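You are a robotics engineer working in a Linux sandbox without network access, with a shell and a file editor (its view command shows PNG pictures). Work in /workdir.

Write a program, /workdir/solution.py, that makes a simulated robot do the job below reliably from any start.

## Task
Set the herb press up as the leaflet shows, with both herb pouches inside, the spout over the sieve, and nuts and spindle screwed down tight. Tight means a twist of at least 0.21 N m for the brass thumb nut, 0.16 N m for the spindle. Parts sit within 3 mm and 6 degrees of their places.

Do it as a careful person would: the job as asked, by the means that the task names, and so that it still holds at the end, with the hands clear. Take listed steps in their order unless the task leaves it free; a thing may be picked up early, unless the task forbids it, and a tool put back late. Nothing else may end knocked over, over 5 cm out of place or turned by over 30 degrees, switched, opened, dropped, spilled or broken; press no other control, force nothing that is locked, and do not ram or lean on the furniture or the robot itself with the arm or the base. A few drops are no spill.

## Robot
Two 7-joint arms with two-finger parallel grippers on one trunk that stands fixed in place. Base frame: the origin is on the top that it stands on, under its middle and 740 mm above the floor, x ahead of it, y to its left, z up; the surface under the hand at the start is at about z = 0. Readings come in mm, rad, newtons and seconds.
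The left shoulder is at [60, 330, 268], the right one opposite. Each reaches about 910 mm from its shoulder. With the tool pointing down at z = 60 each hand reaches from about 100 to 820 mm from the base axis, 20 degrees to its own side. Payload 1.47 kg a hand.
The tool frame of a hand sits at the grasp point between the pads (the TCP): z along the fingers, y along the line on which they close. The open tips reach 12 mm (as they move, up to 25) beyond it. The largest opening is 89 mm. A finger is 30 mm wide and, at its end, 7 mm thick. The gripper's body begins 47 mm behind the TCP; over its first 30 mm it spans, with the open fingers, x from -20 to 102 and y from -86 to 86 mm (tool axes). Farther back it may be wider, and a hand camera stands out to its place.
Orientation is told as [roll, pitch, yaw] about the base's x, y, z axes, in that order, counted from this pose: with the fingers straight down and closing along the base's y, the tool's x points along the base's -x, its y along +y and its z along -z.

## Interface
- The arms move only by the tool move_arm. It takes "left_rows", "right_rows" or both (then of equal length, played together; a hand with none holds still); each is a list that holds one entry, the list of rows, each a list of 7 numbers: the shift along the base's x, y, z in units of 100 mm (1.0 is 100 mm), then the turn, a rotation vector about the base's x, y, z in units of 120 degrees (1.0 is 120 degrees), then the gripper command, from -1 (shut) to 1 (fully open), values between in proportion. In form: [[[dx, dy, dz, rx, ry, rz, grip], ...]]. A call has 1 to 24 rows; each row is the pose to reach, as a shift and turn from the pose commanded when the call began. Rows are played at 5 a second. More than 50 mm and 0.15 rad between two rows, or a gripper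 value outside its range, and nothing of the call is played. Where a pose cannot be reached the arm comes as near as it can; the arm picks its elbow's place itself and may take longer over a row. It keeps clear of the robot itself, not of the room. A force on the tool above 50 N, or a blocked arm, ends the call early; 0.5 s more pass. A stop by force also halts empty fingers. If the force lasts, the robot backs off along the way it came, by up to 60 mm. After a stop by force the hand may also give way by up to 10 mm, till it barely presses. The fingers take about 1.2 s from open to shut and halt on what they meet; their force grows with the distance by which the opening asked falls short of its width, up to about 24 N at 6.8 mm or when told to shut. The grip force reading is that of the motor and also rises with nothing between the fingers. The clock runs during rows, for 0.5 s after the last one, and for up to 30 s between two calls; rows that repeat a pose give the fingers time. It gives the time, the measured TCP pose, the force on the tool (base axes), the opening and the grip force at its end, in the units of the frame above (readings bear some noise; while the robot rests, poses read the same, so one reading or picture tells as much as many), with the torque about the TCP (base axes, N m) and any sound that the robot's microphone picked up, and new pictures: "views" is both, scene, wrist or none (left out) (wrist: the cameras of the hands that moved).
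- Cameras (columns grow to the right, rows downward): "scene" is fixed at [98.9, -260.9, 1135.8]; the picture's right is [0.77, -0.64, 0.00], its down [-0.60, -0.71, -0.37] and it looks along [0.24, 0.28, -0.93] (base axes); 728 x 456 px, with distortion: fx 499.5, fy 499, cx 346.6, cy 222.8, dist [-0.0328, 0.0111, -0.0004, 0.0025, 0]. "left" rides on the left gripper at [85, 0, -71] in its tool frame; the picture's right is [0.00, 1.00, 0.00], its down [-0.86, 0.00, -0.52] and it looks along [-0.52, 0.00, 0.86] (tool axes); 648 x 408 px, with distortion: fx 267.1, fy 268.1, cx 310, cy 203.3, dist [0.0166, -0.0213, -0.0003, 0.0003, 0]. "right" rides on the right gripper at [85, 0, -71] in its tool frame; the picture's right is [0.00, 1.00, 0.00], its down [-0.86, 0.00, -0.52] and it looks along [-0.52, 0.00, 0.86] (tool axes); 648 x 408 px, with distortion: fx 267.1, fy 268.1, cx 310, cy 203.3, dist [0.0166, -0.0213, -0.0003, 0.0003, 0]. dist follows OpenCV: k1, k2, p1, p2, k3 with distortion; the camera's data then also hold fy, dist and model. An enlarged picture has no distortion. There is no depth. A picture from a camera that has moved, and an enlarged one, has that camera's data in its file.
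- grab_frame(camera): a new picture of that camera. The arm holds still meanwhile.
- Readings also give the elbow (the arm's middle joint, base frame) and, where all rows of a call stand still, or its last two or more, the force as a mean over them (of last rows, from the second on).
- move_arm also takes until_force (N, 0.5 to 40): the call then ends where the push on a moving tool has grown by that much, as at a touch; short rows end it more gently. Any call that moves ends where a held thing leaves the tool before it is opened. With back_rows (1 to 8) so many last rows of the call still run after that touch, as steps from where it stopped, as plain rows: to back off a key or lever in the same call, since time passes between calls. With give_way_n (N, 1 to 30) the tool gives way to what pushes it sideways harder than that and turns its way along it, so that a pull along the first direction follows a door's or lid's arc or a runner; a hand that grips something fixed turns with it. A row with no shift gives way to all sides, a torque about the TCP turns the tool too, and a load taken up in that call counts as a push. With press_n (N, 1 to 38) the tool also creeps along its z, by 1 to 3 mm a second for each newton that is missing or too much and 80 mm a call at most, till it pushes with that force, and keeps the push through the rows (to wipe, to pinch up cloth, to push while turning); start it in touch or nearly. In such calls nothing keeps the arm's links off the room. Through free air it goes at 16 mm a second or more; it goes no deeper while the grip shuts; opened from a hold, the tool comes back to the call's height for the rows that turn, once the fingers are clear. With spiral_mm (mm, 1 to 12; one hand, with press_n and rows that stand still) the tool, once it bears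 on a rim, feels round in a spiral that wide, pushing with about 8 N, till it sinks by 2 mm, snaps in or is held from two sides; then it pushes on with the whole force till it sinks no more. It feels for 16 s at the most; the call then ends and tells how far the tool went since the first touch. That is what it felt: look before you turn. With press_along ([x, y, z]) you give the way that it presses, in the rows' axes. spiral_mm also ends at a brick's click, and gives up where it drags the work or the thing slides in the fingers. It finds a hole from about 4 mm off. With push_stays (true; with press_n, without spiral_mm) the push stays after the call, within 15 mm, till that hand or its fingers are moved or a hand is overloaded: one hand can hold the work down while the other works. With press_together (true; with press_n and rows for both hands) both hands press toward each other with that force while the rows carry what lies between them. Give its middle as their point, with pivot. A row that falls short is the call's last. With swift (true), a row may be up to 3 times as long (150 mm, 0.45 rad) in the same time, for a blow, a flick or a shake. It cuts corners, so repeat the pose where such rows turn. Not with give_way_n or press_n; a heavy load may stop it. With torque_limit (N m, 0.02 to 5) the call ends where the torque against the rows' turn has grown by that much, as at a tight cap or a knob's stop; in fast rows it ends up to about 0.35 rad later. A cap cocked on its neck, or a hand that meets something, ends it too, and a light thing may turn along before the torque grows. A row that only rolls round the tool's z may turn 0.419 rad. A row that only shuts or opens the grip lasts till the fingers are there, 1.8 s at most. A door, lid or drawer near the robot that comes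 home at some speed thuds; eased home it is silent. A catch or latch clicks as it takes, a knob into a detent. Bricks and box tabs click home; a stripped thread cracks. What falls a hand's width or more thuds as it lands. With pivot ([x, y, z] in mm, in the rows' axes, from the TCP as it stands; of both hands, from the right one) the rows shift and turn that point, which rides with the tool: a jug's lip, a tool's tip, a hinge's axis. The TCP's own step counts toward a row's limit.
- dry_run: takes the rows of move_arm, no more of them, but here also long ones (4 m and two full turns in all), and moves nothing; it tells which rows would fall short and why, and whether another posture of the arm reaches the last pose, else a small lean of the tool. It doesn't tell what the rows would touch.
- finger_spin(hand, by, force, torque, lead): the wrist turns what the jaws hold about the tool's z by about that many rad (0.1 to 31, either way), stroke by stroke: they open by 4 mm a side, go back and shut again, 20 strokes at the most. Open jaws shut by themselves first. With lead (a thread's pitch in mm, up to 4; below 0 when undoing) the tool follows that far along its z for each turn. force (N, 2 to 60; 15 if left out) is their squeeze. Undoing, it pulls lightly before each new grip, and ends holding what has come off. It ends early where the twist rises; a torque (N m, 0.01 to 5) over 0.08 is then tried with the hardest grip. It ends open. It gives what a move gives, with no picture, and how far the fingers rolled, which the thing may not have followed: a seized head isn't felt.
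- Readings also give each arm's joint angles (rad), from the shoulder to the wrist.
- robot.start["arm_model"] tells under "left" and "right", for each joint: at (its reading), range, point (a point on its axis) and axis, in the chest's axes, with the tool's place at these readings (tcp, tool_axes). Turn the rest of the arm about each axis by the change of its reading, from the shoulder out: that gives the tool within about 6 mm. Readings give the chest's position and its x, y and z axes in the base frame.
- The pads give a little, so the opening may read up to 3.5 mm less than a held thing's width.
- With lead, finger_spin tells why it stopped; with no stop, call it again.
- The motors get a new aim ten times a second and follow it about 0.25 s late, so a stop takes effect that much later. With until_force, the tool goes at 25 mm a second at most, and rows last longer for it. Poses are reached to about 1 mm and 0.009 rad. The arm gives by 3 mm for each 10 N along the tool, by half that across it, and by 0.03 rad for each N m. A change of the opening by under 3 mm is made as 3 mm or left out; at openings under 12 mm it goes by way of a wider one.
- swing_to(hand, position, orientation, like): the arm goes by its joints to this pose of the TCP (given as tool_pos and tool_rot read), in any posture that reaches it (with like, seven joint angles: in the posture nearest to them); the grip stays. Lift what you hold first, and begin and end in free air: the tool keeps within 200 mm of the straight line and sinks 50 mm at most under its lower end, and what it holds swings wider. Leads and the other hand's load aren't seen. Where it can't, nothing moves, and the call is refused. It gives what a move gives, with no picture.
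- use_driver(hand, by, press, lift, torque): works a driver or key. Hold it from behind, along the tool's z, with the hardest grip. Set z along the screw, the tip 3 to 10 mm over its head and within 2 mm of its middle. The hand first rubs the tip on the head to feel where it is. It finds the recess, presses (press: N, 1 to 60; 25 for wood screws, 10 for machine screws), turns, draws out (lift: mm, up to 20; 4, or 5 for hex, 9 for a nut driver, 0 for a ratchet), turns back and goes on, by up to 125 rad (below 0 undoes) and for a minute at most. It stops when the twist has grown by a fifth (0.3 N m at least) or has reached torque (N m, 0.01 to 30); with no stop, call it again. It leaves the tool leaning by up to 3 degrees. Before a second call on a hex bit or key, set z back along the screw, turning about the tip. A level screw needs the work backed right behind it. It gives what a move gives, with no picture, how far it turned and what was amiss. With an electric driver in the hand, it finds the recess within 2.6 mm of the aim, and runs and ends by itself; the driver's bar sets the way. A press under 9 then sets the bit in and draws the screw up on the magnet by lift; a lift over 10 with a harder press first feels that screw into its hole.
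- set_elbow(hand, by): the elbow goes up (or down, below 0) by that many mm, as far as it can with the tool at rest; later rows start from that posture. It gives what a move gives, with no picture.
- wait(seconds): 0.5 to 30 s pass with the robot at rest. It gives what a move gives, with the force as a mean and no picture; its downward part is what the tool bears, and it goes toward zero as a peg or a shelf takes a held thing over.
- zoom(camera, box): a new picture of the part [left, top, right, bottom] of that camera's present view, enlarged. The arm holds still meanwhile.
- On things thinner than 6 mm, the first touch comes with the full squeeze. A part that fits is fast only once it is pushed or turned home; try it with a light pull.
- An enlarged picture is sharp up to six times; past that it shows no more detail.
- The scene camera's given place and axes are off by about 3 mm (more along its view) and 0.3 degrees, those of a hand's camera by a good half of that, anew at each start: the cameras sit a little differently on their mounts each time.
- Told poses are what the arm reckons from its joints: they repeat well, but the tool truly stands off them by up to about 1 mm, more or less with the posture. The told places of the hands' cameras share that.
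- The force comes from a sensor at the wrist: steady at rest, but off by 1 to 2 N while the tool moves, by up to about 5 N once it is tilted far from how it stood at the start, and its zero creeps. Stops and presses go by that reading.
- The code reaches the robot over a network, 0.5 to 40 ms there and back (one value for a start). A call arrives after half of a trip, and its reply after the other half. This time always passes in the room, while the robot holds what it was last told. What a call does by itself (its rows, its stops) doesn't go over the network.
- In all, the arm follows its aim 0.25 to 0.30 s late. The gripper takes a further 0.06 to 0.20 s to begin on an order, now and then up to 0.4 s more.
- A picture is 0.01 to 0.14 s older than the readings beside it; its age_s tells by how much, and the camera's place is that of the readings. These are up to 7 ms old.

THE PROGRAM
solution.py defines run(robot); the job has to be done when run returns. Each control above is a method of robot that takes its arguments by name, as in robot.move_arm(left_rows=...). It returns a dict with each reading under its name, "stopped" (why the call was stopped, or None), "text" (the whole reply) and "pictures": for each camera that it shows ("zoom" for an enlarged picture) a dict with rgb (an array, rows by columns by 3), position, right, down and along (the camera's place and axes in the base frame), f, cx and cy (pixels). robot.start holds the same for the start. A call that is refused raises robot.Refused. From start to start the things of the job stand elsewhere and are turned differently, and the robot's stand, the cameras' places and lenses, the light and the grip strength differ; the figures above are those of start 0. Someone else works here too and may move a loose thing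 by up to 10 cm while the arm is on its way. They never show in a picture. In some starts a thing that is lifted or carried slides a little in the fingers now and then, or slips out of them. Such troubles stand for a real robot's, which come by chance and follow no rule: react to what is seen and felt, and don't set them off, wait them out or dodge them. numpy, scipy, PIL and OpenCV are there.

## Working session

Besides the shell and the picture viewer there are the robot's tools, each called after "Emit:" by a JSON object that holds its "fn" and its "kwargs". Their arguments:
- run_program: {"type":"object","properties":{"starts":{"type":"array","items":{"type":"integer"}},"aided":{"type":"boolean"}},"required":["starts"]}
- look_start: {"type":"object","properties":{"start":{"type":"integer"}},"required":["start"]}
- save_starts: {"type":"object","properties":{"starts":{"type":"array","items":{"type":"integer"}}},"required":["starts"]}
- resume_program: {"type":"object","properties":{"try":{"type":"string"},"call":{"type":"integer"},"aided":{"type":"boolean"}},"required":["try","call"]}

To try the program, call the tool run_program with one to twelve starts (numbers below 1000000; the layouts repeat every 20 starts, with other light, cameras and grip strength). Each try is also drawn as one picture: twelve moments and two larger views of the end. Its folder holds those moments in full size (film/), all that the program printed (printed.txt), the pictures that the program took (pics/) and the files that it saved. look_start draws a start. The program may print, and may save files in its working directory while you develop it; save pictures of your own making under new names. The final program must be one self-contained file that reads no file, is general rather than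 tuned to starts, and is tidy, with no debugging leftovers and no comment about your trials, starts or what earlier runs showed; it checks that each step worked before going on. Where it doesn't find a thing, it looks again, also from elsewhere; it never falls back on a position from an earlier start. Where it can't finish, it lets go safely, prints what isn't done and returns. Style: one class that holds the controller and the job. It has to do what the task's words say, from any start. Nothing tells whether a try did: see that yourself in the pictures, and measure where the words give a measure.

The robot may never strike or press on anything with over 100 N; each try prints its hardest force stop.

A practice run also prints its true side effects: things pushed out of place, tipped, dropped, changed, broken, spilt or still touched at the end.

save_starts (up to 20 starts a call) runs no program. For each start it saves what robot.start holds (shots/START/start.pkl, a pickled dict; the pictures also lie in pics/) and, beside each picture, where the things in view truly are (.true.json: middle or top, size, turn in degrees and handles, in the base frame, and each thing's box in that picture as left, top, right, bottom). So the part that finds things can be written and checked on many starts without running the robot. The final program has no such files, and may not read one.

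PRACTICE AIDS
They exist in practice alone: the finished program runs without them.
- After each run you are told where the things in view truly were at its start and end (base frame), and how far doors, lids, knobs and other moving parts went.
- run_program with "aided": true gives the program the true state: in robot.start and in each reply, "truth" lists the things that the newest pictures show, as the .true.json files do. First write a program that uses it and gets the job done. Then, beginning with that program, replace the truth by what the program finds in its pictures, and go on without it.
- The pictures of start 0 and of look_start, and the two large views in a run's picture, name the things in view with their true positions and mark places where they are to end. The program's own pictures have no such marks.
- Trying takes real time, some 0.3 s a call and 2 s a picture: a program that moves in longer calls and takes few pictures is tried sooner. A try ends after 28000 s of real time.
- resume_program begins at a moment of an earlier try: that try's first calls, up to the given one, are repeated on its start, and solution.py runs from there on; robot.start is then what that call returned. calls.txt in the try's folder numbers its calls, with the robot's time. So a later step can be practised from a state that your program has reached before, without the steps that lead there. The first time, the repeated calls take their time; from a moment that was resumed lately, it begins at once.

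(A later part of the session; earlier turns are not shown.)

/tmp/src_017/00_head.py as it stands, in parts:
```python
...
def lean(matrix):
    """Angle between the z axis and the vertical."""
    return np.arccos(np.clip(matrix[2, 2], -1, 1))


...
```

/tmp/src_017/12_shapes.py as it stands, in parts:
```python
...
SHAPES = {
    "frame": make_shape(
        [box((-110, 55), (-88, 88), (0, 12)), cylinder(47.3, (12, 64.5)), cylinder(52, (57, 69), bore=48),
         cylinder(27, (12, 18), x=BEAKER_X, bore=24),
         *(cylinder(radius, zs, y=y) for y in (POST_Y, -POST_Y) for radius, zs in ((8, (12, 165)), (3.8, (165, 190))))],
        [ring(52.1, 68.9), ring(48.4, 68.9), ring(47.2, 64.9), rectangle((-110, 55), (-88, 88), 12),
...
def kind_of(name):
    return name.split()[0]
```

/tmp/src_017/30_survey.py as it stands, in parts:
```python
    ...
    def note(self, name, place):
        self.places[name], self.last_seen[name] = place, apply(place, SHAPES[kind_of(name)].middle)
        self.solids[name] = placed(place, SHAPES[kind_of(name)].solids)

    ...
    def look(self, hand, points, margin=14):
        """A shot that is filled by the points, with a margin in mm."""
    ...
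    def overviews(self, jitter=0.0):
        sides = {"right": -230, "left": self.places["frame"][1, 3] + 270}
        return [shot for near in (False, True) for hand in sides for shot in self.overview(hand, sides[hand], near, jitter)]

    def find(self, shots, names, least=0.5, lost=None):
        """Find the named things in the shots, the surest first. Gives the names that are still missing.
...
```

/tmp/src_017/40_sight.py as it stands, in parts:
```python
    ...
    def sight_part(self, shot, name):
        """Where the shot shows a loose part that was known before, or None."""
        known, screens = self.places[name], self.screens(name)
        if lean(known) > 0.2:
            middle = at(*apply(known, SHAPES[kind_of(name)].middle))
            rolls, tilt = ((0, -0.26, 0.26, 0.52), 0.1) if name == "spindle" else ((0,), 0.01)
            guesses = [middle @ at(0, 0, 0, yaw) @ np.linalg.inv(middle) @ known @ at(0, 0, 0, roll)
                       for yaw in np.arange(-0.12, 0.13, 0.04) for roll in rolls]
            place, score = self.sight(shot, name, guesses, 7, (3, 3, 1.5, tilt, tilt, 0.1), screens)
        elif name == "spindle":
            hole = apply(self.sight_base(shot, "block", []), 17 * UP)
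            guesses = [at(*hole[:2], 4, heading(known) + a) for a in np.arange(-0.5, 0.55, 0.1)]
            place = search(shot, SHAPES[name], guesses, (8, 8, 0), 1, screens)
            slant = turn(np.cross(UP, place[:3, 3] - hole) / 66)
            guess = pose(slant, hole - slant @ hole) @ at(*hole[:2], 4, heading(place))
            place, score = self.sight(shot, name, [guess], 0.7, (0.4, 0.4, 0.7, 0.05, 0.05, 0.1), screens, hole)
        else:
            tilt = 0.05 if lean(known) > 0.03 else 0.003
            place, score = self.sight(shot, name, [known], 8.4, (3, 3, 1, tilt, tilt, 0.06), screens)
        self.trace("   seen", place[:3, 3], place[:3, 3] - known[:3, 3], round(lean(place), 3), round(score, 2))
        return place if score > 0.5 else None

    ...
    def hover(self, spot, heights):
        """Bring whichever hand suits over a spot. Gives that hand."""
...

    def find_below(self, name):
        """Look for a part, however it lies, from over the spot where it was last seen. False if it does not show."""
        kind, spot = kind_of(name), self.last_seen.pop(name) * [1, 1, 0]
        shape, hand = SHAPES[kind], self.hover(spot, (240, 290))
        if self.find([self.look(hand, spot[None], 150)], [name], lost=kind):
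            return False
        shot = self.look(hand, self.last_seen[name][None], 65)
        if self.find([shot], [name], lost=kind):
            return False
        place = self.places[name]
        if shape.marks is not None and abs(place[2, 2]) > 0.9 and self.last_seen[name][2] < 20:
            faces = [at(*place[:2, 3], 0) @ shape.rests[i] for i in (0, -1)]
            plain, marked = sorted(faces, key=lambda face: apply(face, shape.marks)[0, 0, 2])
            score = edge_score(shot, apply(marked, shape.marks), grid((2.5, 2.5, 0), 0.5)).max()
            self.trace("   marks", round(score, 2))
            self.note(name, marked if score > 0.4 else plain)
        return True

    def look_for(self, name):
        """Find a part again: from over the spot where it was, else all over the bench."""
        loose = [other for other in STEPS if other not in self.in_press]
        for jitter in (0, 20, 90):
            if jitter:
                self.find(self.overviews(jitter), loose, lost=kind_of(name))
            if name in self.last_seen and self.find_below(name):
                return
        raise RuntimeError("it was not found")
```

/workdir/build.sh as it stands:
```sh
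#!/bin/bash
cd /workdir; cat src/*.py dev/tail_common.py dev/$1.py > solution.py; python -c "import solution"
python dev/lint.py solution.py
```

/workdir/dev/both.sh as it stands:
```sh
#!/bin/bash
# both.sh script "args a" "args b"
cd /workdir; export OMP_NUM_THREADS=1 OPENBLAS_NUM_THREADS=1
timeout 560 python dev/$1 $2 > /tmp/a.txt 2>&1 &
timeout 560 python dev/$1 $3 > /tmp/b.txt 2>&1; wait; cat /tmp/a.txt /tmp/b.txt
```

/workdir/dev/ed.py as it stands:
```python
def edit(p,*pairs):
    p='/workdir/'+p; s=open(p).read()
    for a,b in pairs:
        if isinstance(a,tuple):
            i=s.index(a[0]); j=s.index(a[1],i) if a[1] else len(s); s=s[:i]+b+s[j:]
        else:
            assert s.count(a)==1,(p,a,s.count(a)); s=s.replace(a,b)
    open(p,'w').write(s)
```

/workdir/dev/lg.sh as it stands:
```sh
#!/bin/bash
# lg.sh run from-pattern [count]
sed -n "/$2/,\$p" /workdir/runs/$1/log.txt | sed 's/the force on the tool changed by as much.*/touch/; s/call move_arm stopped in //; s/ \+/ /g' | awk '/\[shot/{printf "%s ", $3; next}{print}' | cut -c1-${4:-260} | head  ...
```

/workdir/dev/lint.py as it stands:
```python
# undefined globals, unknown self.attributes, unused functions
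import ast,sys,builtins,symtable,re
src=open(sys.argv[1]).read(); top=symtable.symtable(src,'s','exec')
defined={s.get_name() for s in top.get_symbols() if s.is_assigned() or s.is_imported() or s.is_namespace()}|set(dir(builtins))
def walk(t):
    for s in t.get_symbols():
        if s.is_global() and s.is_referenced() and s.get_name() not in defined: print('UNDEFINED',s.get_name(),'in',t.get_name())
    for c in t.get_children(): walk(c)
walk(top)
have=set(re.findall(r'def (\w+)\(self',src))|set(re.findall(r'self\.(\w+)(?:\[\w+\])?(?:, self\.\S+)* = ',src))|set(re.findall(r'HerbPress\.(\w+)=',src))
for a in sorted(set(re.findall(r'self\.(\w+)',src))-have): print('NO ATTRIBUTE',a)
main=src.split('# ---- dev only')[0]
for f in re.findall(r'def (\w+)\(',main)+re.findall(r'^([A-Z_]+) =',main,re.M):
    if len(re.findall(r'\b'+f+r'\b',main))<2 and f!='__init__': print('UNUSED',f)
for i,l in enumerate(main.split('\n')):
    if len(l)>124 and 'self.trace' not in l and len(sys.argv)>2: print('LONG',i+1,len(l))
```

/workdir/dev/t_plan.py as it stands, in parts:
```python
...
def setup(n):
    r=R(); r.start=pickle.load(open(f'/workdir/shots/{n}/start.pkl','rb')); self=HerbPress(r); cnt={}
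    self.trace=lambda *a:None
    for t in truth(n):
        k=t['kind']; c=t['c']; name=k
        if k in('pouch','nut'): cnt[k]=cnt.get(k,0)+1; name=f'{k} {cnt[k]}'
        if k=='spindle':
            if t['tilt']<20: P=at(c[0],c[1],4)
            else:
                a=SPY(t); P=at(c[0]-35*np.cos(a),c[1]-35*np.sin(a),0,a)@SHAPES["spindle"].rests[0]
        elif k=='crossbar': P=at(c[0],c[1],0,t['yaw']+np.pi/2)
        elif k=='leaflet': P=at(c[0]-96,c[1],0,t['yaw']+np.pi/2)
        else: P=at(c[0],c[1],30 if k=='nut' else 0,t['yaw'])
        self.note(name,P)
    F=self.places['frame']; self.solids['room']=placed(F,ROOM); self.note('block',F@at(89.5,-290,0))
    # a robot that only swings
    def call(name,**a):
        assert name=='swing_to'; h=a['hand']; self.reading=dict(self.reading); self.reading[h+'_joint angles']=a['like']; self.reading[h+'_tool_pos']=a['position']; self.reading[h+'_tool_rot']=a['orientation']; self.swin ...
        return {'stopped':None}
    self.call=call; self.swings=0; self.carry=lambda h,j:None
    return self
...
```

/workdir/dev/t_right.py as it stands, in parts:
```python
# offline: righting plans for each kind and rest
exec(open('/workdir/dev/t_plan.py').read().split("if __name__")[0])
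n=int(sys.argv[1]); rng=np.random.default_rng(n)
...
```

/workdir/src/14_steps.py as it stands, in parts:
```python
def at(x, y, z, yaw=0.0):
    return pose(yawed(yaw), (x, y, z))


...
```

```bash
cd /workdir && python - <<'EOF'
s=open('dev/t_plan.py').read()
s=s.replace("    # a robot that only swings","    if 'leaflet' not in self.places: self.note('leaflet',F@at(145,-270,0))\n    # a robot that only swings")
open('dev/t_plan.py','w').write(s)
EOF
dev/both.sh t_plan.py "14 15 16" "17 18 19"; dev/both.sh t_right.py "14 disc" "14 spindle"
```

```text
14 12 s 103 swings [MOVE beaker [255. 230.] r25/29 tilt 0.15 w44+16 to [470. 110.]] STAND r13/32 0.8
15 25 s 139 swings [MOVE disc [248. 286.] r21/44 tilt 0.30 w49+16 to [510. 245.]] [MOVE plunger [ 172. -178.] r23/61 tilt 0.30 w22+16 to [350.  85.]] [MOVE crossbar [ 233. -422.] r35/35 tilt 0.70 w28+16 to [390. 105.]] nut 1 r12/17 [MOVE spindle [ 382. -267.] r24/42 tilt 0.00 w11+16 to [ 510. -134.]] STAND r37/24 0.8
16 13 s 112 swings [MOVE sieve [201. 214.] l34/38 tilt 0.50 w47+16 to [230. 150.]] plunger l15/36 [MOVE spindle [ 475. -408.] r13/69 tilt 0.30 w15+16 to [ 406. -234.]] STAND r51/31 0.4
17 18 s 128 swings [MOVE sieve [117. 209.] l24/25 tilt 0.70 w47+16 to [230.  85.]] [MOVE plunger [ 177. -414.] r32/48 tilt 0.50 w22+16 to [510. -75.]] [MOVE spindle [ 441. -474.] r16/44 tilt 0.00 w50+16 to [211.  85.]] STAND r29/24 0.8
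18 12 s 95 swings [MOVE disc [117. -14.] l18/31 tilt 0.50 w49+16 to [370. 150.]] nut 1 r14/17 STAND r12/32 0.8
19 17 s 119 swings sieve r13/18 pouch 2 ? [MOVE plunger [ 186. -323.] r34/28 tilt 0.50 w22+16 to [270.  85.]] [MOVE crossbar [ 351. -390.] r11/45 tilt 0.15 w28+16 to [250.  85.]] [MOVE spindle [ 396. -436.] r6/60 tilt 0.00 w50+16 to [454.  61.]] STAND r39/18 0.4
disc [486. 253.] 2 s 90->17 l gaps 22/36 slants 30/43 w49 cost 1.0 |
disc [486. 253.] 9 s 180->90 l gaps 25/19 slants 30/60 w49 cost 2.5 | 90->69 l gaps 40/51 slants 10/31 w49 cost 0.0 | 69->17 r gaps 37/40 slants 39/13 w49 cost 0.0 |
spindle [ 449. -491.] 4 s 180->90 r gaps 35/24 slants 60/30 w11 cost 0.5 |
```

```bash
cd /workdir && cat > /tmp/e.py <<'EOF'
exec(open('dev/ed.py').read())
edit('src/40_sight.py',
('''    def find_below(self, name):
        """Look for a part, however it lies, from over the spot where it was last seen. False if it does not show."""
        kind, spot = kind_of(name), self.last_seen.pop(name) * [1, 1, 0]
        shape, hand = SHAPES[kind], self.hover(spot, (240, 290))
        if self.find([self.look(hand, spot[None], 150)], [name], lost=kind):
            return False
        shot = self.look(hand, self.last_seen[name][None], 65)
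        if self.find([shot], [name], lost=kind):
            return False
''','''    def find_below(self, name, least):
        """Look for a part, however it lies, from over the spot where it was last seen. False if it does not show."""
        kind, spot = kind_of(name), self.last_seen[name] * [1, 1, 0]
        shape, hand = SHAPES[kind], self.hover(spot, (240, 290))
        if self.find([self.look(hand, spot[None], 150)], [name], least, kind):
            return False
        shot = self.look(hand, self.last_seen[name][None], 65)
        if self.find([shot], [name], least, kind):
            return False
'''),
('''        for jitter in (0, 20, 90):
            if jitter:
                self.find(self.overviews(jitter), loose, lost=kind_of(name))
            if name in self.last_seen and self.find_below(name):
''','''        for jitter, least in ((0, 0.55), (20, 0.46), (90, 0.4)):
            if jitter:
                self.find(self.overviews(jitter), loose, lost=kind_of(name))
            if name in self.last_seen and self.find_below(name, least):
'''),
('return place if score > 0.5 else None','return place if score > (0.5 if lean(known) < 0.2 else 0.42) else None'))
EOF
python /tmp/e.py; ./build.sh t_job; ls runs/012_start4 runs/012_start4/film; python -c "
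from PIL import Image; print(Image.open('runs/012_start4/film.png').size)"
```

```text
runs/012_start4:
calls.txt
film
film.png
kept.pkl
log.txt
pics
printed.txt
solution.py
state_beaker.pkl
state_crossbar.pkl
state_disc.pkl
state_nut 1.pkl
state_nut 2.pkl
state_pan.pkl
state_plunger.pkl
state_pouch 1.pkl
state_pouch 2.pkl
state_sieve.pkl
state_sleeve.pkl
state_spindle.pkl
state_tighten nut 1.pkl
state_tighten nut 2.pkl
state_tighten spindle.pkl

runs/012_start4/film:
00_0s.png
01_57s.png
02_80s.png
03_116s.png
04_145s.png
05_205s.png
06_259s.png
07_361s.png
08_449s.png
09_705s.png
10_824s.png
11_938s.png
(1280, 1000)
```

View /workdir/runs/012_start4/film.png

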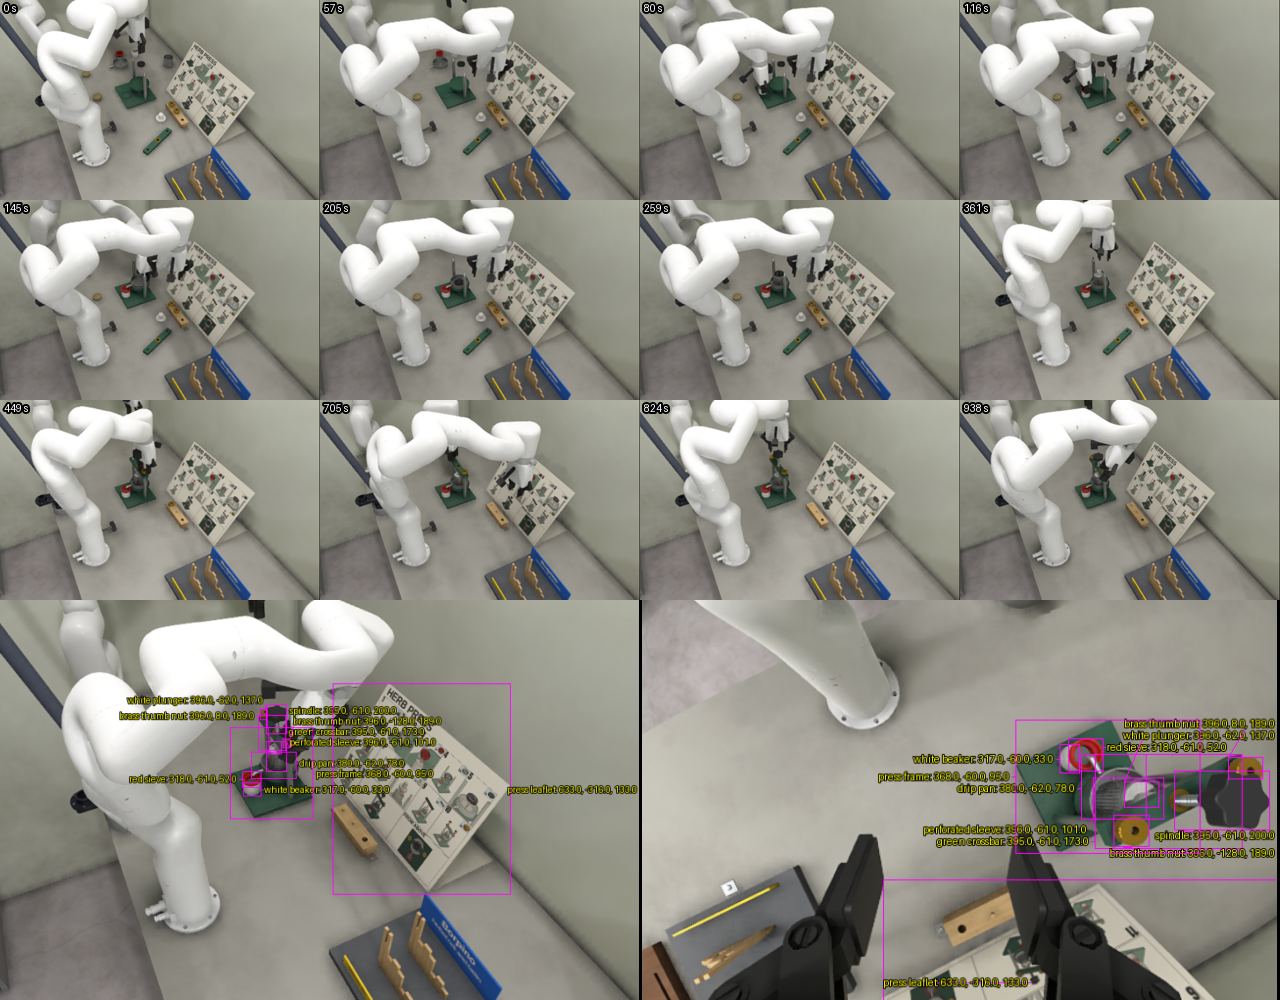

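Emit:
{"fn": "run_program", "kwargs": {"starts": [0,3,10,16,17,19], "aided": true}}

```text
start 0: the program ran to its end; ended at 688 s after 451 calls; force stops 0; side effects: none; picture: runs/017_start0/film.png
truly, at the start (base frame, mm): white beaker middle [112.0, 159.0, 18.0], turned -20.0 degrees; red sieve middle [225.0, 249.0, 11.0], turned 23.0 degrees; drip pan middle [423.0, 173.0, 12.0], turned 94.0 degrees; drain disc middle [538.0, 318.0, 5.0], turned 109.0 degrees; perforated sleeve middle [607.0, 117.0, 31.0], turned -89.0 degrees; herb pouch middle [401.0, 357.0, 10.0], turned 32.0 degrees; herb pouch middle [533.0, 46.0, 10.0], turned -164.0 degrees; white plunger middle [89.0, -164.0, 18.0], turned 125.0 degrees; green crossbar middle [363.0, -290.0, 8.0], turned 53.0 degrees; brass thumb nut middle [486.0, -245.0, 38.0], turned 90.0 degrees; brass thumb nut middle [486.0, -295.0, 38.0], turned 90.0 degrees; spindle middle [500.0, -27.0, 23.0], turned -57.0 degrees; press frame middle [369.0, -60.0, 95.0], turned -90.0 degrees; press leaflet middle [637.0, -318.0, 133.0], turned -92.0 degrees
truly, at the end (base frame, mm): white beaker middle [317.0, -61.0, 33.0], turned 10.0 degrees; red sieve middle [317.0, -61.0, 52.0], turned 43.0 degrees; drip pan middle [381.0, -61.0, 78.0], turned -91.0 degrees; drain disc middle [397.0, -62.0, 74.0], turned 70.0 degrees; perforated sleeve middle [398.0, -62.0, 101.0], turned -110.0 degrees; herb pouch middle [397.0, -64.0, 89.0], turned -47.0 degrees; herb pouch middle [396.0, -63.0, 109.0], turned 157.0 degrees; white plunger middle [398.0, -63.0, 137.0], turned -176.0 degrees; green crossbar middle [363.0, -290.0, 8.0], turned 53.0 degrees; brass thumb nut middle [486.0, -245.0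, 38.0], turned 90.0 degrees; brass thumb nut middle [486.0, -295.0, 38.0], turned 90.0 degrees; spindle middle [500.0, -27.0, 23.0], turned -57.0 degrees; press frame middle [369.0, -60.0, 95.0], turned -90.0 degrees; press leaflet middle [637.0, -318.0, 133.0], turned -92.0 degrees
beaker: it slipped while it was lifted
pan: the right arm finds no clear way
pan: the right arm finds no clear way
pan: it slipped while it was lifted
pouch 1: the left arm was stopped on its way
plunger: it does not sit right
plunger: it does not sit right
plunger: it does not sit right
plunger: it is no longer where it was
plunger: it is no longer where it was
plunger: no arm reaches over it
Not done: plunger, crossbar, nut 1, nut 2, spindle (no arm reaches over it)
real 1825

start 3: the program ran to its end; ended at 1031 s after 546 calls; force stops 0; side effects: none; picture: runs/017_start3/film.png
truly, at the start (base frame, mm): white beaker middle [192.0, 52.0, 18.0], turned 31.0 degrees; red sieve middle [595.0, 523.0, 11.0], turned -76.0 degrees; drip pan middle [121.0, 536.0, 12.0], turned 141.0 degrees; drain disc middle [351.0, 618.0, 5.0], turned 140.0 degrees; perforated sleeve middle [441.0, 404.0, 31.0], turned 117.0 degrees; herb pouch middle [628.0, 343.0, 10.0], turned -124.0 degrees; herb pouch middle [548.0, 276.0, 10.0], turned 128.0 degrees; white plunger middle [206.0, 373.0, 18.0], turned -174.0 degrees; green crossbar middle [317.0, 6.0, 8.0], turned 67.0 degrees; brass thumb nut middle [486.0, 55.0, 38.0], turned 90.0 degrees; brass thumb nut middle [485.0, -42.0, 38.0], turned 95.0 degrees; spindle middle [473.0, -126.0, 23.0], turned -39.0 degrees; press leaflet middle [637.0, -30.0, 133.0], turned -90.0 degrees; press frame middle [369.0, 240.0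, 95.0], turned -90.0 degrees
truly, at the end (base frame, mm): white beaker middle [318.0, 240.0, 33.0], turned -148.0 degrees; red sieve middle [318.0, 241.0, 52.0], turned -157.0 degrees; drip pan middle [381.0, 239.0, 78.0], turned -88.0 degrees; drain disc middle [396.0, 239.0, 74.0], turned 101.0 degrees; perforated sleeve middle [397.0, 240.0, 101.0], turned 37.0 degrees; herb pouch middle [397.0, 238.0, 109.0], turned -137.0 degrees; herb pouch middle [397.0, 239.0, 89.0], turned 92.0 degrees; white plunger middle [398.0, 240.0, 137.0], turned 147.0 degrees; green crossbar middle [397.0, 239.0, 173.0], turned 90.0 degrees; brass thumb nut middle [397.0, 308.0, 189.0], turned -6.0 degrees; brass thumb nut middle [397.0, 172.0, 189.0], turned 72.0 degrees; spindle middle [397.0, 239.0, 200.0], turned 90.0 degrees; blue header sign middle [491.0, -385.0, 47.0], turned -90.0 degrees; stepped side middle [421.0, -389.0, 76.0], turned 0.0 degrees; stepped side middle [351.0, -389.0, 76.0], turned 0.0 degrees; yellow price strip middle [291.0, -385.0, 22.0], turned -90.0 degrees
disc: it is no longer where it was
The herb press is set up and screwed down tight.
real 3682

start 10: the program ran to its end; ended at 1000 s after 612 calls; force stops 0; side effects: press spindle is still touched; picture: runs/017_start10/film.png
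truly, at the start (base frame, mm): white beaker middle [427.0, 262.0, 18.0], turned -105.0 degrees; red sieve middle [123.0, 201.0, 11.0], turned -124.0 degrees; drip pan middle [297.0, 194.0, 12.0], turned -71.0 degrees; drain disc middle [275.0, 359.0, 5.0], turned -38.0 degrees; perforated sleeve middle [425.0, 133.0, 31.0], turned -70.0 degrees; herb pouch middle [523.0, 205.0, 10.0], turned -71.0 degrees; herb pouch middle [616.0, 270.0, 10.0], turned -155.0 degrees; white plunger middle [207.0, -234.0, 18.0], turned -119.0 degrees; green crossbar middle [142.0, 21.0, 8.0], turned 116.0 degrees; brass thumb nut middle [436.0, -195.0, 38.0], turned 90.0 degrees; brass thumb nut middle [436.0, -245.0, 38.0], turned 90.0 degrees; spindle middle [288.0, -380.0, 23.0], turned -137.0 degrees; press frame middle [319.0, -10.0, 95.0], turned -90.0 degrees; press leaflet middle [578.0, -250.0, 133.0], turned -93.0 degrees
truly, at the end (base frame, mm): white beaker middle [266.0, -10.0, 33.0], turned -165.0 degrees; red sieve middle [266.0, -10.0, 52.0], turned -145.0 degrees; drip pan middle [330.0, -11.0, 78.0], turned -87.0 degrees; drain disc middle [347.0, -10.0, 74.0], turned -118.0 degrees; perforated sleeve middle [347.0, -9.0, 101.0], turned -110.0 degrees; herb pouch middle [346.0, -9.0, 109.0], turned -129.0 degrees; herb pouch middle [349.0, -10.0, 89.0], turned 169.0 degrees; white plunger middle [347.0, -8.0, 137.0], turned -139.0 degrees; green crossbar middle [347.0, -9.0, 173.0], turned 90.0 degrees; brass thumb nut middle [346.0, 58.0, 189.0], turned 114.0 degrees; brass thumb nut middle [346.0, -78.0, 189.0], turned 83.0 degrees; spindle middle [433.0, -293.0, 98.0], turned 30.0 degrees; press leaflet middle [578.0, -250.0, 133.0], turned -93.0 degrees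; press frame middle [319.0, -10.0, 95.0], turned -90.0 degrees; stepped side middle [371.0, -639.0, 76.0], turned 0.0 degrees; blue header sign middle [441.0, -635.0, 47.0], turned -90.0 degrees
sieve: it is no longer where it was
spindle: it does not go into its seat
spindle: there is no spot to put it down
spindle: there is no spot to put it down
spindle: there is no spot to put it down
spindle: there is no spot to put it down
spindle: there is no spot to put it down
Not done: spindle (there is no spot to put it down)
A part could not be put down: there is no spot to put it down
real 3354

start 16: the program ran to its end; ended at 502 s after 332 calls; force stops 0; side effects: none; picture: runs/017_start16/film.png
truly, at the start (base frame, mm): white beaker middle [196.0, 42.0, 18.0], turned -81.0 degrees; red sieve middle [201.0, 214.0, 11.0], turned 144.0 degrees; drip pan middle [359.0, 393.0, 12.0], turned -173.0 degrees; drain disc middle [231.0, -113.0, 5.0], turned 179.0 degrees; perforated sleeve middle [558.0, 257.0, 31.0], turned -90.0 degrees; herb pouch middle [545.0, 33.0, 10.0], turned 38.0 degrees; herb pouch middle [466.0, 116.0, 10.0], turned -18.0 degrees; white plunger middle [263.0, -232.0, 18.0], turned 176.0 degrees; green crossbar middle [401.0, -361.0, 8.0], turned 80.0 degrees; brass thumb nut middle [486.0, -245.0, 38.0], turned 90.0 degrees; brass thumb nut middle [486.0, -295.0, 38.0], turned 90.0 degrees; spindle middle [505.0, -389.0, 19.0], turned -58.0 degrees; press frame middle [369.0, -60.0, 95.0], turned -90.0 degrees; press leaflet middle [637.0, -330.0, 133.0], turned -90.0 degrees
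truly, at the end (base frame, mm): white beaker middle [317.0, -59.0, 33.0], turned 59.0 degrees; red sieve middle [317.0, -59.0, 52.0], turned -176.0 degrees; drip pan middle [381.0, -61.0, 78.0], turned -90.0 degrees; drain disc middle [396.0, -62.0, 74.0], turned -103.0 degrees; perforated sleeve middle [397.0, -62.0, 101.0], turned -131.0 degrees; herb pouch middle [399.0, -63.0, 109.0], turned 19.0 degrees; herb pouch middle [396.0, -61.0, 89.0], turned -44.0 degrees; white plunger middle [398.0, -63.0, 137.0], turned 156.0 degrees; green crossbar middle [401.0, -361.0, 8.0], turned 80.0 degrees; brass thumb nut middle [486.0, -245.0, 38.0], turned 90.0 degrees; brass thumb nut middle [486.0, -295.0, 38.0], turned 90.0 degrees; spindle middle [505.0, -389.0, 19.0], turned -58.0 degrees; press frame middle [369.0, -60.0, 95.0], turned -90.0 degrees; press leaflet middle [637.0, -330.0, 133.0], turned -90.0 degrees
plunger: it does not sit right
plunger: it is no longer where it was
plunger: no arm reaches over it
plunger: no arm can take it
plunger: no arm can take it
plunger: no arm can take it
Not done: plunger, crossbar, nut 1, nut 2, spindle (no arm can take it)
real 1405

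start 17: the program ran to its end; ended at 1204 s after 709 calls; force stops 0; side effects: none; picture: runs/017_start17/film.png
truly, at the start (base frame, mm): white beaker middle [377.0, 293.0, 18.0], turned 54.0 degrees; red sieve middle [117.0, 209.0, 11.0], turned 119.0 degrees; drip pan middle [354.0, 120.0, 12.0], turned -25.0 degrees; drain disc middle [510.0, 158.0, 5.0], turned -36.0 degrees; perforated sleeve middle [476.0, 48.0, 31.0], turned 67.0 degrees; herb pouch middle [461.0, -135.0, 10.0], turned -41.0 degrees; herb pouch middle [182.0, -32.0, 10.0], turned -30.0 degrees; white plunger middle [177.0, -414.0, 18.0], turned 22.0 degrees; green crossbar middle [315.0, -382.0, 8.0], turned 96.0 degrees; brass thumb nut middle [436.0, -295.0, 38.0], turned 90.0 degrees; brass thumb nut middle [436.0, -345.0, 38.0], turned 81.0 degrees; spindle middle [420.0, -446.0, 23.0], turned 36.0 degrees; press frame middle [319.0, -110.0, 95.0], turned -90.0 degrees; press leaflet middle [593.0, -417.0, 133.0], turned -89.0 degrees
truly, at the end (base frame, mm): white beaker middle [268.0, -109.0, 33.0], turned -86.0 degrees; red sieve middle [268.0, -108.0, 52.0], turned 79.0 degrees; drip pan middle [330.0, -110.0, 78.0], turned -88.0 degrees; drain disc middle [346.0, -108.0, 74.0], turned -15.0 degrees; perforated sleeve middle [346.0, -108.0, 101.0], turned 67.0 degrees; herb pouch middle [349.0, -109.0, 109.0], turned 19.0 degrees; white plunger middle [346.0, -108.0, 137.0], turned 122.0 degrees; green crossbar middle [346.0, -109.0, 173.0], turned 90.0 degrees; brass thumb nut middle [346.0, -42.0, 189.0], turned 34.0 degrees; brass thumb nut middle [346.0, -178.0, 189.0], turned 148.0 degrees; spindle middle [296.0, 61.0, 16.0], turned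 139.0 degrees; press leaflet middle [593.0, -417.0, 133.0], turned -89.0 degrees; press frame middle [319.0, -110.0, 95.0], turned -90.0 degrees
spindle: it was not found
spindle: it was not found
spindle: it was not found
spindle: it was not found
spindle: it was not found
spindle: it was not found
Not done: spindle (it was not found)
real 3627

start 19: the program ran to its end; ended at 1095 s after 613 calls; force stops 0; side effects: none; picture: runs/017_start19/film.png
truly, at the start (base frame, mm): white beaker middle [134.0, -110.0, 18.0], turned -121.0 degrees; red sieve middle [253.0, 215.0, 11.0], turned 75.0 degrees; drip pan middle [244.0, 91.0, 12.0], turned -85.0 degrees; drain disc middle [374.0, 249.0, 5.0], turned 151.0 degrees; perforated sleeve middle [408.0, 84.0, 31.0], turned -63.0 degrees; herb pouch middle [517.0, 100.0, 10.0], turned 0.0 degrees; white plunger middle [186.0, -323.0, 18.0], turned -77.0 degrees; green crossbar middle [351.0, -390.0, 8.0], turned -88.0 degrees; brass thumb nut middle [436.0, -295.0, 38.0], turned 90.0 degrees; brass thumb nut middle [436.0, -345.0, 38.0], turned 90.0 degrees; spindle middle [431.0, -435.0, 23.0], turned -88.0 degrees; press frame middle [319.0, -110.0, 95.0], turned -90.0 degrees; press leaflet middle [591.0, -359.0, 133.0], turned -91.0 degrees
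truly, at the end (base frame, mm): white beaker middle [268.0, -109.0, 33.0], turned 78.0 degrees; red sieve middle [268.0, -109.0, 52.0], turned 75.0 degrees; drip pan middle [331.0, -109.0, 78.0], turned -91.0 degrees; drain disc middle [346.0, -109.0, 74.0], turned 110.0 degrees; perforated sleeve middle [347.0, -108.0, 101.0], turned -84.0 degrees; herb pouch middle [348.0, -107.0, 89.0], turned -15.0 degrees; herb pouch middle [348.0, -107.0, 109.0], turned -118.0 degrees; white plunger middle [348.0, -108.0, 137.0], turned -137.0 degrees; green crossbar middle [346.0, -109.0, 173.0], turned 90.0 degrees; brass thumb nut middle [346.0, -42.0, 189.0], turned 36.0 degrees; brass thumb nut middle [346.0, -178.0, 189.0], turned -179.0 degrees; spindle middle [346.0, -109.0, 200.0], turned -74.0 degrees; press leaflet middle [591.0, -359.0, 133.0], turned -91.0 degrees; press frame middle [319.0, -110.0, 95.0], turned -90.0 degrees
The herb press is set up and screwed down tight.
real 3723
```

```bash
cd /workdir; dev/lg.sh 017_start0 "STEP beaker" 400 200 | cut -c1-200
```

```text
38 STEP beaker
38 take beaker right 23 33 None [1.42 0.05 0. 2.42 0.88 0.4 1.7 ] [1.03 0.11 0. 2.3 0.75 0.75 1.25]
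14 74 seen [112.03 158.82 -0.36] [ 0.76 0.78 -0.35] 0.0 0.91
15 79 seen [112.18 158.7 -0.51] [ 0.15 -0.12 -0.15] 0.001 0.75
81 grip 43.2 23.9 [0. 0. 0.2] [-0.19 -0.33 -0.1 ]
82 lifted 43.2 23.9 [-0.1 0. -0.6]
16 85 load [-0.75 -0.47 0.17] [ 0.01 0.08 -0. ] 0.71
88 row 24 (right hand): touch
93 down [ 0.59 0.73 -0.29] [0.2 0. 0.1] 43.2
96 let go 54.4 [ 0.4 0.2 -0.8]
96 take beaker right 35 13 frame [ 1.2 0.15 0. 2.19 -0.01 0.8 -1.49] [ 1.28 -0.1 -0.45 2.62 -0.08 0.62 -2.25]
17 102 seen [230.61 109.64 -0.43] [-0.18 -0.98 -0.12] 0.003 0.9
18 107 seen [230.71 109.37 -0.6 ] [ 0.1 -0.27 -0.17] 0.002 0.76
109 grip 43.2 23.5 [ 0.1 0.2 -0.1] [-0.28 -0.58 0.09]
109 row 5 (right hand): the held thing left the tool; the commanded pose is now the measured one
110 ERROR beaker it slipped while it was lifted
114 let go 10.8 [ 0.7 0.1 -0.6]
19 116 found beaker [230.82 109.12 17.96] 0 0.95
20 116 found beaker [230.89 109.15 17.85] 0 0.91
116 take beaker right 42 13 frame [ 1.2 0.15 0. 2.19 -0. 0.8 -1.59] [ 0.84 -0.09 0. 2.62 0. 0.61 -2.3 ]
21 122 seen [230.46 108.98 -0.46] [-0.43 -0.18 -0.31] 0.0 0.91
22 128 seen [230.55 108.76 -0.57] [ 0.08 -0.21 -0.12] 0.001 0.79
129 grip 43.2 23.7 [ 0.3 0.1 -0.4] [-0.17 0.23 -0.08]
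131 lifted 43.2 23.5 [ 0.2 0.2 -0.5]
23 137 load [ 0.33 -0.49 -0.32] [0.05 0.03 0. ] 0.87
137 frame [0.47 0.11 0.39] 0.76
140 row 9 (right hand): touch
142 down [ 0.01 -0.52 -0.24] [ 0. -0.2 0.1] 43.2
145 let go 54.4 [ 0. -0.2 -0.3]
24 145 frame [-0.13 -0.02 0.01] 0.82
145 seated beaker [-0.08 -0.57 0.16] [-0.01 0.19 0. ] 0.9
145 STEP sieve
146 take sieve right 34 26 None [1.21 0.4 0. 1.96 0.74 0.59 1.67] [1.06 0.17 0. 2.24 0.76 0.74 1.27]
25 159 seen [225.28 249.06 -0.2 ] [ 0.15 0.85 -0.26] 0.0 0.86
26 164 seen [225.09 249.51 -0.56] [-0.19 0.45 -0.37] 0.001 0.74
166 grip 46.4 23.5 [-0.1 0. -0.3] [-0.06 -0.01 0.35]
168 lifted 46.4 22.9 [ 0.2 0.2 -0.7]
27 170 load [-0.7 -0.53 0.21] [ 0.04 0.02 -0.02] 0.68
173 row 24 (right hand): touch
178 down [ 0.65 0.31 -0.51] [ 0.4 -0.2 0.2] 46.4
181 let go 57.6 [ 0.1 0.1 -0.8]
181 take sieve right 52 18 frame [1.21 0.22 0. 2.12 0.01 0.8 1.29] [ 0.84 -0.16 0. 2.6 0. 0.7 0.84]
28 185 seen [230.43 129.04 -0.24] [-0.1 -1.36 0.26] 0.004 0.84
29 190 seen [230.33 129.04 -0.41] [-0.1 0. -0.18] 0.003 0.85
192 grip 46.8 23.8 [ 0.4 0. -0.5] [ 0.07 -0.67 0.25]
194 lifted 46.8 23.4 [-0.2 0. -0.8]
30 200 load [-0.17 -0.52 0.15] [-0.1 -0.12 -0. ] 0.86
200 frame [-0.47 0.31 0.37] 0.81
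203 row 15 (right hand): touch
207 down [ 0.15 -0.14 -1.23] [ 0.3 -0.3 0.3] 46.8
210 let go 58.0 [ 0.1 0.2 -0.6]
31 210 frame [ 0.07 -0.31 0.4 ] 0.82
210 seated sieve [ 0.82 -1.46 -0.18] [-0.08 -0.4 -0. ] 0.83
210 STEP pan
210 take pan right 43 6 frame [1.03 0.49 0. 1.71 0. 0.94 2.53] [ 0.62 0.12 0. 2.2 0. 0.82 -0.96]
32 217 seen [406.98 171.92 -0.57] [ 2.97 -0.92 -0.6 ] 0.0 0.75
33 224 seen [407.17 172.15 -0.79] [ 0.19 0.23 -0.22] 0.001 0.7
226 grip 5.8 23.1 [ 0.2 -0.4 -0.7] [-0.08 -0.29 0.34]
227 lifted 5.8 23.1 [-0.2 -0.1 -2.1]
227 ERROR pan the right arm finds no clear way
34 234 load [ 0.31 1.35 -0.2 ] [-0.06 -0.04 -0.4 ] 0.6
237 row 24 (right hand): touch
243 down [ 0.1 0.51 -0.61] [ 0.6 0.1 -0.6] 5.8
245 let go 16.9 [ 0. 0.1 -0.7]
245 take pan right 32 6 frame [0.95 0.39 0. 1.87 0. 0.88 1.73] [ 0.62 0.12 0. 2.2 0. 0.82 -0.96]
35 248 seen [409.88 149.88 -0.63] [-0.15 -0.81 -0.11] 0.004 0.77
36 253 seen [409.88 150.15 -0.75] [-0. 0.27 -0.12] 0.002 0.71
255 grip 5.8 23.7 [ 0.1 0.1 -0.7] [-0.15 0.1 0.29]
256 lifted 5.8 23.4 [-0.2 -0.1 -1.9]
256 ERROR pan the right arm finds no clear way
37 263 load [-0.21 1.33 -0.31] [-0.01 0.08 0.18] 0.61
266 row 24 (right hand): touch
272 down [ 0.33 -0.01 -0.58] [ 0.3 0.3 -1.2] 5.8
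275 let go 16.9 [ 0.3 -0.1 -0.5]
275 take pan right 54 6 frame [ 1.09 0.22 0. 2.11 -0. 0.81 1.09] [ 0.62 0.12 0. 2.2 0. 0.82 -0.96]
38 277 seen [290.36 152.48 -0.48] [0.04 2.53 0.15] 0.001 0.71
39 282 seen [290.26 152.54 -0.46] [-0.1 0.07 0.02] 0.001 0.68
284 grip 5.8 23.3 [-0.1 0.1 -0.1] [-0.19 0.69 0.23]
284 row 5 (right hand): the held thing left the tool; the commanded pose is now the measured one
286 ERROR pan it slipped while it was lifted
290 let go 10.8 [ 0.4 0.1 -0.4]
40 292 found pan [288.49 164.93 12.08] 0 0.79
41 292 found pan [287.61 165.28 12.06] 0 0.79
292 take pan right 52 6 frame [ 0.68 0.23 0.45 2.13 -0.14 0.81 1.42] [ 0.62 0.12 0. 2.2 0. 0.82 -0.96]
42 297 seen [284.22 150.17 -0.54] [-0.2 0.27 -0.61] 0.0 0.73
43 302 seen [284.14 150.39 -0.57] [-0.08 0.22 -0.03] 0.0 0.67
304 grip 5.8 23.2 [ 0. -0.4 -0.4] [ 0.47 -0.07 0.41]
306 lifted 5.8 23.3 [ 0.1 0.1 -1.8]
44 315 load [ 0.59 1.28 -0.1 ] [-0.16 0.02 0.1 ] 0.69
315 frame [-0.37 -0.39 -0.13] 0.77
319 row 9 (right hand): touch
321 down [ 0.48 0.42 -0.11] [ 0.1 0.2 -0.4] 5.8
324 let go 16.9 [ 0.1 0. -0.6]
45 324 frame [0.11 0.25 0.1 ] 0.76
324 seated pan [-0.75 -0.3 -0.35] [ 0.01 0.04 -0.1 ] 0.73
324 STEP disc
324 take disc left 52 12 frame [0.03 0.19 0. 2.18 0. 0.77 1.78] [0.86 0.27 0. 2.01 0. 0.86 1.91]
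46 331 seen [537.35 317.65 -0.12] [ 0.44 1.9 -0.04] 0.0 0.85
47 336 seen [537.4 317.41 -0.46] [ 0.05 -0.24 -0.34] 0.0 0.88
338 grip 48.2 23.9 [ 0.2 -0.3 -0.2] [-0.14 0.05 0.15]
340 lifted 48.2 23.7 [-0.2 -0.5 -0.3]
48 350 load [ 1.03 -0.85 0.44] [-0. 0.06 -0. ] 0.83
350 frame [ 0.02 -0.78 0.06] 0.82
355 down [-0.18 0.34 -0.15] [-0.2 -0.5 -0.2] 48.2
358 let go 52.6 [-0.1 -0.4 0.1]
49 358 frame [-0.03 -0.09 0.03] 0.76
358 seated disc [ 0.98 -1.48 0.14] [-0.29 0.06 0. ] 0.84
358 STEP sleeve
358 take sleeve left 52 19 frame [0.38 0.47 0. 1.67 0. 1. 1.77] [0.86 0.22 0. 1.97 0. 0.96 1.91]
50 365 seen [606.73 116.56 0.14] [1.64 1.17 0.09] 0.0 0.85
51 370 seen [606.57 116.82 -0.42] [-0.16 0.26 -0.56] 0.0 0.84
372 grip 56.9 23.5 [-0.2 0. 0.1] [0.25 0.03 0.73]
373 lifted 56.9 23.5 [-0.3 -0.1 -1. ]
52 380 load [ 1.59 -0.97 0.23] [ 0.02 0.12 -0. ] 0.83
380 frame [-0.08 0.07 -0.49] 0.78
382 row 2 (left hand): touch
53 386 alternative 0.37 0.85 [ 0.21 0.31 -5.39]
386 load [ 0.07 -0. 5.37] [-0.02 0.07 0. ] 0.85
386 frame [ 0.02 0.17 -0.55] 0.77
389 row 6 (left hand): touch
390 down [ 0.35 -0.04 8.52] [-0.2 -0.3 0.4] 56.9
392 row 6 (left hand): touch
394 down [1.65 0.36 8.42] [-0.4 -0.2 0.6] 56.9
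396 row 6 (left hand): touch
398 down [-1.15 -0.34 8.72] [ 0.2 -0.2 0.3] 56.9
400 row 6 (left hand): touch
402 down [ 0.05 -1.34 8.32] [-0.2 0. 0.2] 56.9
404 row 7 (left hand): touch
405 down [-0.75 1.06 8.32] [-0.4 -0.4 0.6] 56.9
407 row 6 (left hand): touch
409 down [-0.95 -1.24 8.52] [ 0. -0.4 0.4] 56.9
411 row 13 (left hand): touch
414 down [ 0.95 1.66 -0.48] [ 0. -0.4 0.3] 56.9
417 let go 67.7 [-0.4 0.1 -0.1]
54 417 frame [ 0.33 -0.23 -0.31] 0.8
417 seated sleeve [ 1.65 -1.38 -0.2 ] [-0.04 -0.04 -0. ] 0.83
417 STEP pouch 1
417 take pouch 1 left 51 30 frame [-0.07 -0.24 0. 2.67 -0. 0.71 1.67] [0.86 0.19 0. 1.93 0. 1.03 2.6 ]
55 424 seen [400.3 357.07 0.14] [0.49 1.62 0.1 ] 0.0 0.71
56 429 seen [400.1 356.89 -0.5 ] [-0.19 -0.18 -0.64] 0.0 0.68
431 grip 46.1 8.5 [-0.1 -0.2 0. ] [ 0. -0.16 0.3 ]
433 lifted 46.1 8.4 [ 0. -0.1 -0.5]
433 row 6 (left hand): the held thing left the tool; the commanded pose is now the measured one
435 ERROR pouch 1 the left arm was stopped on its way
439 let go 53.3 [ 0. -0.2 -0.5]
57 440 found pouch 1 [397.95 354.98 9.8 ] 0 0.83
58 440 found pouch 1 [397.96 355.03 9.81] 0 0.78
440 take pouch 1 left 51 30 frame [-0.07 -0.24 0. 2.67 0. 0.71 2.37] [0.86 0.19 0. 1.93 0. 1.03 2.25]
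59 445 seen [397.47 355.05 0.28] [-0.49 0.02 0.22] 0.0 0.7
60 450 seen [397.16 355.45 0.01] [-0.31 0.4 -0.28] 0.0 0.66
452 grip 45.4 9.0 [-0.1 -0.2 0.2] [ 0.13 -0.24 0.55]
454 lifted 45.4 8.4 [-0.3 -0.1 -0.4]
61 464 load [-1.06 -0.86 0.91] [-0.32 1. 0. ] 0.5
464 frame [-0.35 0.26 -0.13] 0.82
470 down [ 0.19 -0.37 0.53] [-0.2 -0.2 -0.1] 45.4
473 let go 56.9 [0. 0. 0.2]
62 473 frame [ 0.18 0.04 -0.34] 0.78
473 seated pouch 1 27 27
473 STEP pouch 2
473 take pouch 2 left 35 35 frame [ 0.54 0.4 0. 1.87 -0. 0.87 2.29] [0.86 0.19 0. 1.93 0. 1.03 1.91]
63 478 seen [532.14 45.81 -0.15] [ 0.85 0.63 -0.16] 0.0 0.7
64 484 seen [532.02 46.22 -0.12] [-0.13 0.41 0.04] 0.0 0.64
486 grip 45.7 8.7 [-0.5 -0.3 0.3] [-0.54 0.09 0.49]
488 lifted 45.7 9.7 [-0.5 -0.3 -0.3]
65 494 load [ 0.08 -0.99 0.96] [-0.1 1.38 0. ] 0.55
494 frame [ 0.3 0.16 -0.14] 0.76
500 down [-0.33 -0.19 0.57] [-0.1 -0.5 -0.4] 45.7
502 let go 56.9 [-0.4 -0.4 0.1]
66 502 frame [-0.1 -0.37 -0.24] 0.78
502 seated pouch 2 46 46
502 STEP plunger
502 take plunger left 22 48 None [1.48 0.05 0. 2.42 0.86 0.37 1.77] [ 0.9 0.04 -0.45 2.48 0.86 0.23 2.01]
67 516 seen [ 88.47 -165.47 -0.35] [ 2.12 -0.9 -0.35] 0.0 0.84
68 521 seen [ 87.95 -165.65 -0.56] [-0.51 -0.18 -0.2 ] 0.001 0.8
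522 grip 22.0 24.0 [-0.4 0.1 0.2] [-0. -0.28 0.36]
524 lifted 22.0 23.9 [-0.4 -0.1 -0.3]
69 538 alternative 0.72 0.75 [ 0.12 -0.14 -0.11]
538 load [ 1.17 -0.78 -0.21] [-0.03 -0.02 0.02] 0.72
541 row 24 (left hand): touch
546 down [ 0.68 -0.61 -0.74] [-0.4 -0.1 0.1] 22.0
549 let go 32.8 [-0.4 -0.1 -0.3]
549 take plunger left 64 36 frame [ 0.42 0.21 0. 2.1 -0. 0.83 2.08] [0.86 0.18 0. 1.91 0. 1.06 1.9 ]
70 554 seen [510.34 128.93 -0.55] [-0.31 -0.02 0.19] 0.001 0.85
71 559 seen [510.18 128.81 -0.54] [-0.16 -0.12 0.01] 0.001 0.77
561 grip 21.6 23.6 [-0.3 -0.1 0.3] [0.33 0.31 0.89]
562 lifted 21.6 23.6 [-0.1 -0.4 -0.6]
72 569 load [ 1.26 -0.94 0.18] [ 0.11 -0.18 0. ] 0.76
569 frame [-0.08 0.1 -0.2 ] 0.8
572 row 19 (left hand): touch
577 down [ 0.15 0.14 -0.32] [-0.2 -0.1 1. ] 21.6
579 let go 32.4 [-0.3 -0.1 -0.1]
73 579 frame [ 0.31 -0.13 0.09] 0.8
579 seated plunger [ 1.71 -2.77 -0.01] [ 0.08 -0.13 0. ] 0.74
74 581 frame [-0. 0.21 -0.21] 0.8
581 seated plunger [ 1.78 -2.79 -0.01] [ 0.19 -0.3 -0. ] 0.78
75 583 frame [-0.52 -0.18 -0. ] 0.79
583 seated plunger [ 1.73 -2.76 -0.02] [ 0.14 -0.12 -0. ] 0.82
76 583 frame [0.08 0.01 0.1 ] 0.8
583 seated plunger [ 1.52 -2.86 -0.7 ] [ 0.33 -0.09 -0. ] 0.85
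583 ERROR plunger it does not sit right
583 take plunger left 34 35 frame [ 0.86 0.18 0. 1.87 -0.01 1.09 2.26] [0.86 0.18 0. 1.91 0. 1.06 2.25]
77 587 seen [397.45 -63.76 117.87] [ 0.17 0.05 -0.02] 0.006 0.77
78 591 seen [397.64 -63.5 117.38] [ 0.19 0.26 -0.49] 0.006 0.63
592 grip 22.0 23.9 [0. 0.1 0.8] [-0.27 -0.18 0.66]
594 lifted 22.0 24.6 [ 0. 0.1 -0.4]
79 594 load [ 1.08 -0.74 -0.23] [-0.36 -0.09 -0. ] 0.79
594 frame [0.03 0.05 0.11] 0.84
602 down [ 0.18 -0.07 -1.39] [0.4 0.3 2. ] 22.0
604 let go 32.4 [-0.1 -0.2 0.2]
80 604 frame [-0.22 0.04 0.09] 0.83
604 seated plunger [ 2.04 -2.79 0. ] [ 0.12 -0.03 0. ] 0.77
81 605 frame [ 0.67 -0.15 0.11] 0.83
605 seated plunger [ 1.93 -2.82 0.02] [ 0.2 -0.19 0. ] 0.77
82 608 frame [-0.32 0.15 0.2 ] 0.85
608 seated plunger [ 2.1 -2.78 -0.01] [ 0.04 -0.36 -0. ] 0.79
83 608 frame [-0.05 0.1 0.14] 0.85
608 seated plunger [ 2.52 -2.81 0.9 ] [-0.06 -0.55 -0. ] 0.76
608 ERROR plunger it does not sit right
608 take plunger left 35 35 frame [ 0.86 0.17 0. 1.88 -0.01 1.08 2.26] [0.86 0.18 0. 1.91 0. 1.06 2.6 ]
84 612 seen [398.27 -63.1 119.62] [-0.13 0.46 0.11] 0.009 0.72
85 616 seen [398.57 -62.72 119.53] [ 0.29 0.38 -0.09] 0.009 0.57
617 grip 22.0 23.6 [-0.2 -0.3 0.3] [-0.06 -0.64 0.72]
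618 lifted 22.0 23.9 [-0.1 -0.1 -0.7]
86 620 load [ 0.33 -1.01 0.86] [ 0.38 -0.36 -0. ] 0.68
620 frame [-0.11 0.01 -0.06] 0.82
622 row 19 (left hand): touch
627 down [ 0.39 -0.74 -0.06] [-0.5 0.3 1.2] 22.0
630 let go 32.4 [-0.1 -0.3 0.1]
87 630 frame [ 0.26 -0.12 -0.09] 0.82
630 seated plunger [ 2.03 -2.69 -0. ] [ 0.11 -0.03 0. ] 0.76
88 631 frame [-0.06 0.16 0.02] 0.8
631 seated plunger [ 2.09 -2.67 -0.02] [0.29 0.07 0. ] 0.81
89 634 frame [ 0.08 -0.31 0.11] 0.8
634 seated plunger [ 2.08 -2.62 -0.01] [-0.02 -0.38 -0. ] 0.78
90 634 frame [-0. 0.05 0. ] 0.77
634 seated plunger [ 2.42 -2.58 0.89] [-0.03 -0.52 -0. ] 0.81
634 ERROR plunger it does not sit right
634 take plunger left 36 36 frame [ 0.86 0.17 0. 1.88 -0.01 1.08 -0.53] [ 0.86 0.18 0. 1.91 0. 1.06 -0.19]
91 638 seen [398.39 -64.16 119.39] [-0.06 -0.61 -0.1 ] 0.009 0.72
92 642 seen [398.41 -65.05 119.12] [ 0.02 -0.89 -0.27] 0.009 0.5
642 ERROR plunger it is no longer where it was
93 644 found plunger [ 527.32 -143.04 17.86] 117 0.63
94 644 found plunger [ 526.13 -154.94 17.87] 117 0.68
644 take plunger left 5 42 None [ 0.88 0.61 0. 1.57 -0.3 0.79 1.04] [ 0.58 0.3 0. 1.99 -0.28 1.03 2.31]
95 655 seen [ 541.23 -161.95 25.91] [-0.99 -6.36 0. ] 2.034 0.0
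655 ERROR plunger it is no longer where it was
96 97 98 99 100 101 102 103 104 671 found crossbar [ 362.66 -290.48 7.88] 0 0.91
671 found nut 1 [ 485.36 -295.26 37.98] 0 0.85
671 found nut 2 [ 484.97 -245.53 37.98] 0 0.83
671 found spindle [467.53 -45.94 23.03] 89 0.71
671 found plunger [124.34 325.31 17.87] 117 0.52
671 ERROR plunger no arm reaches over it
105 106 
```

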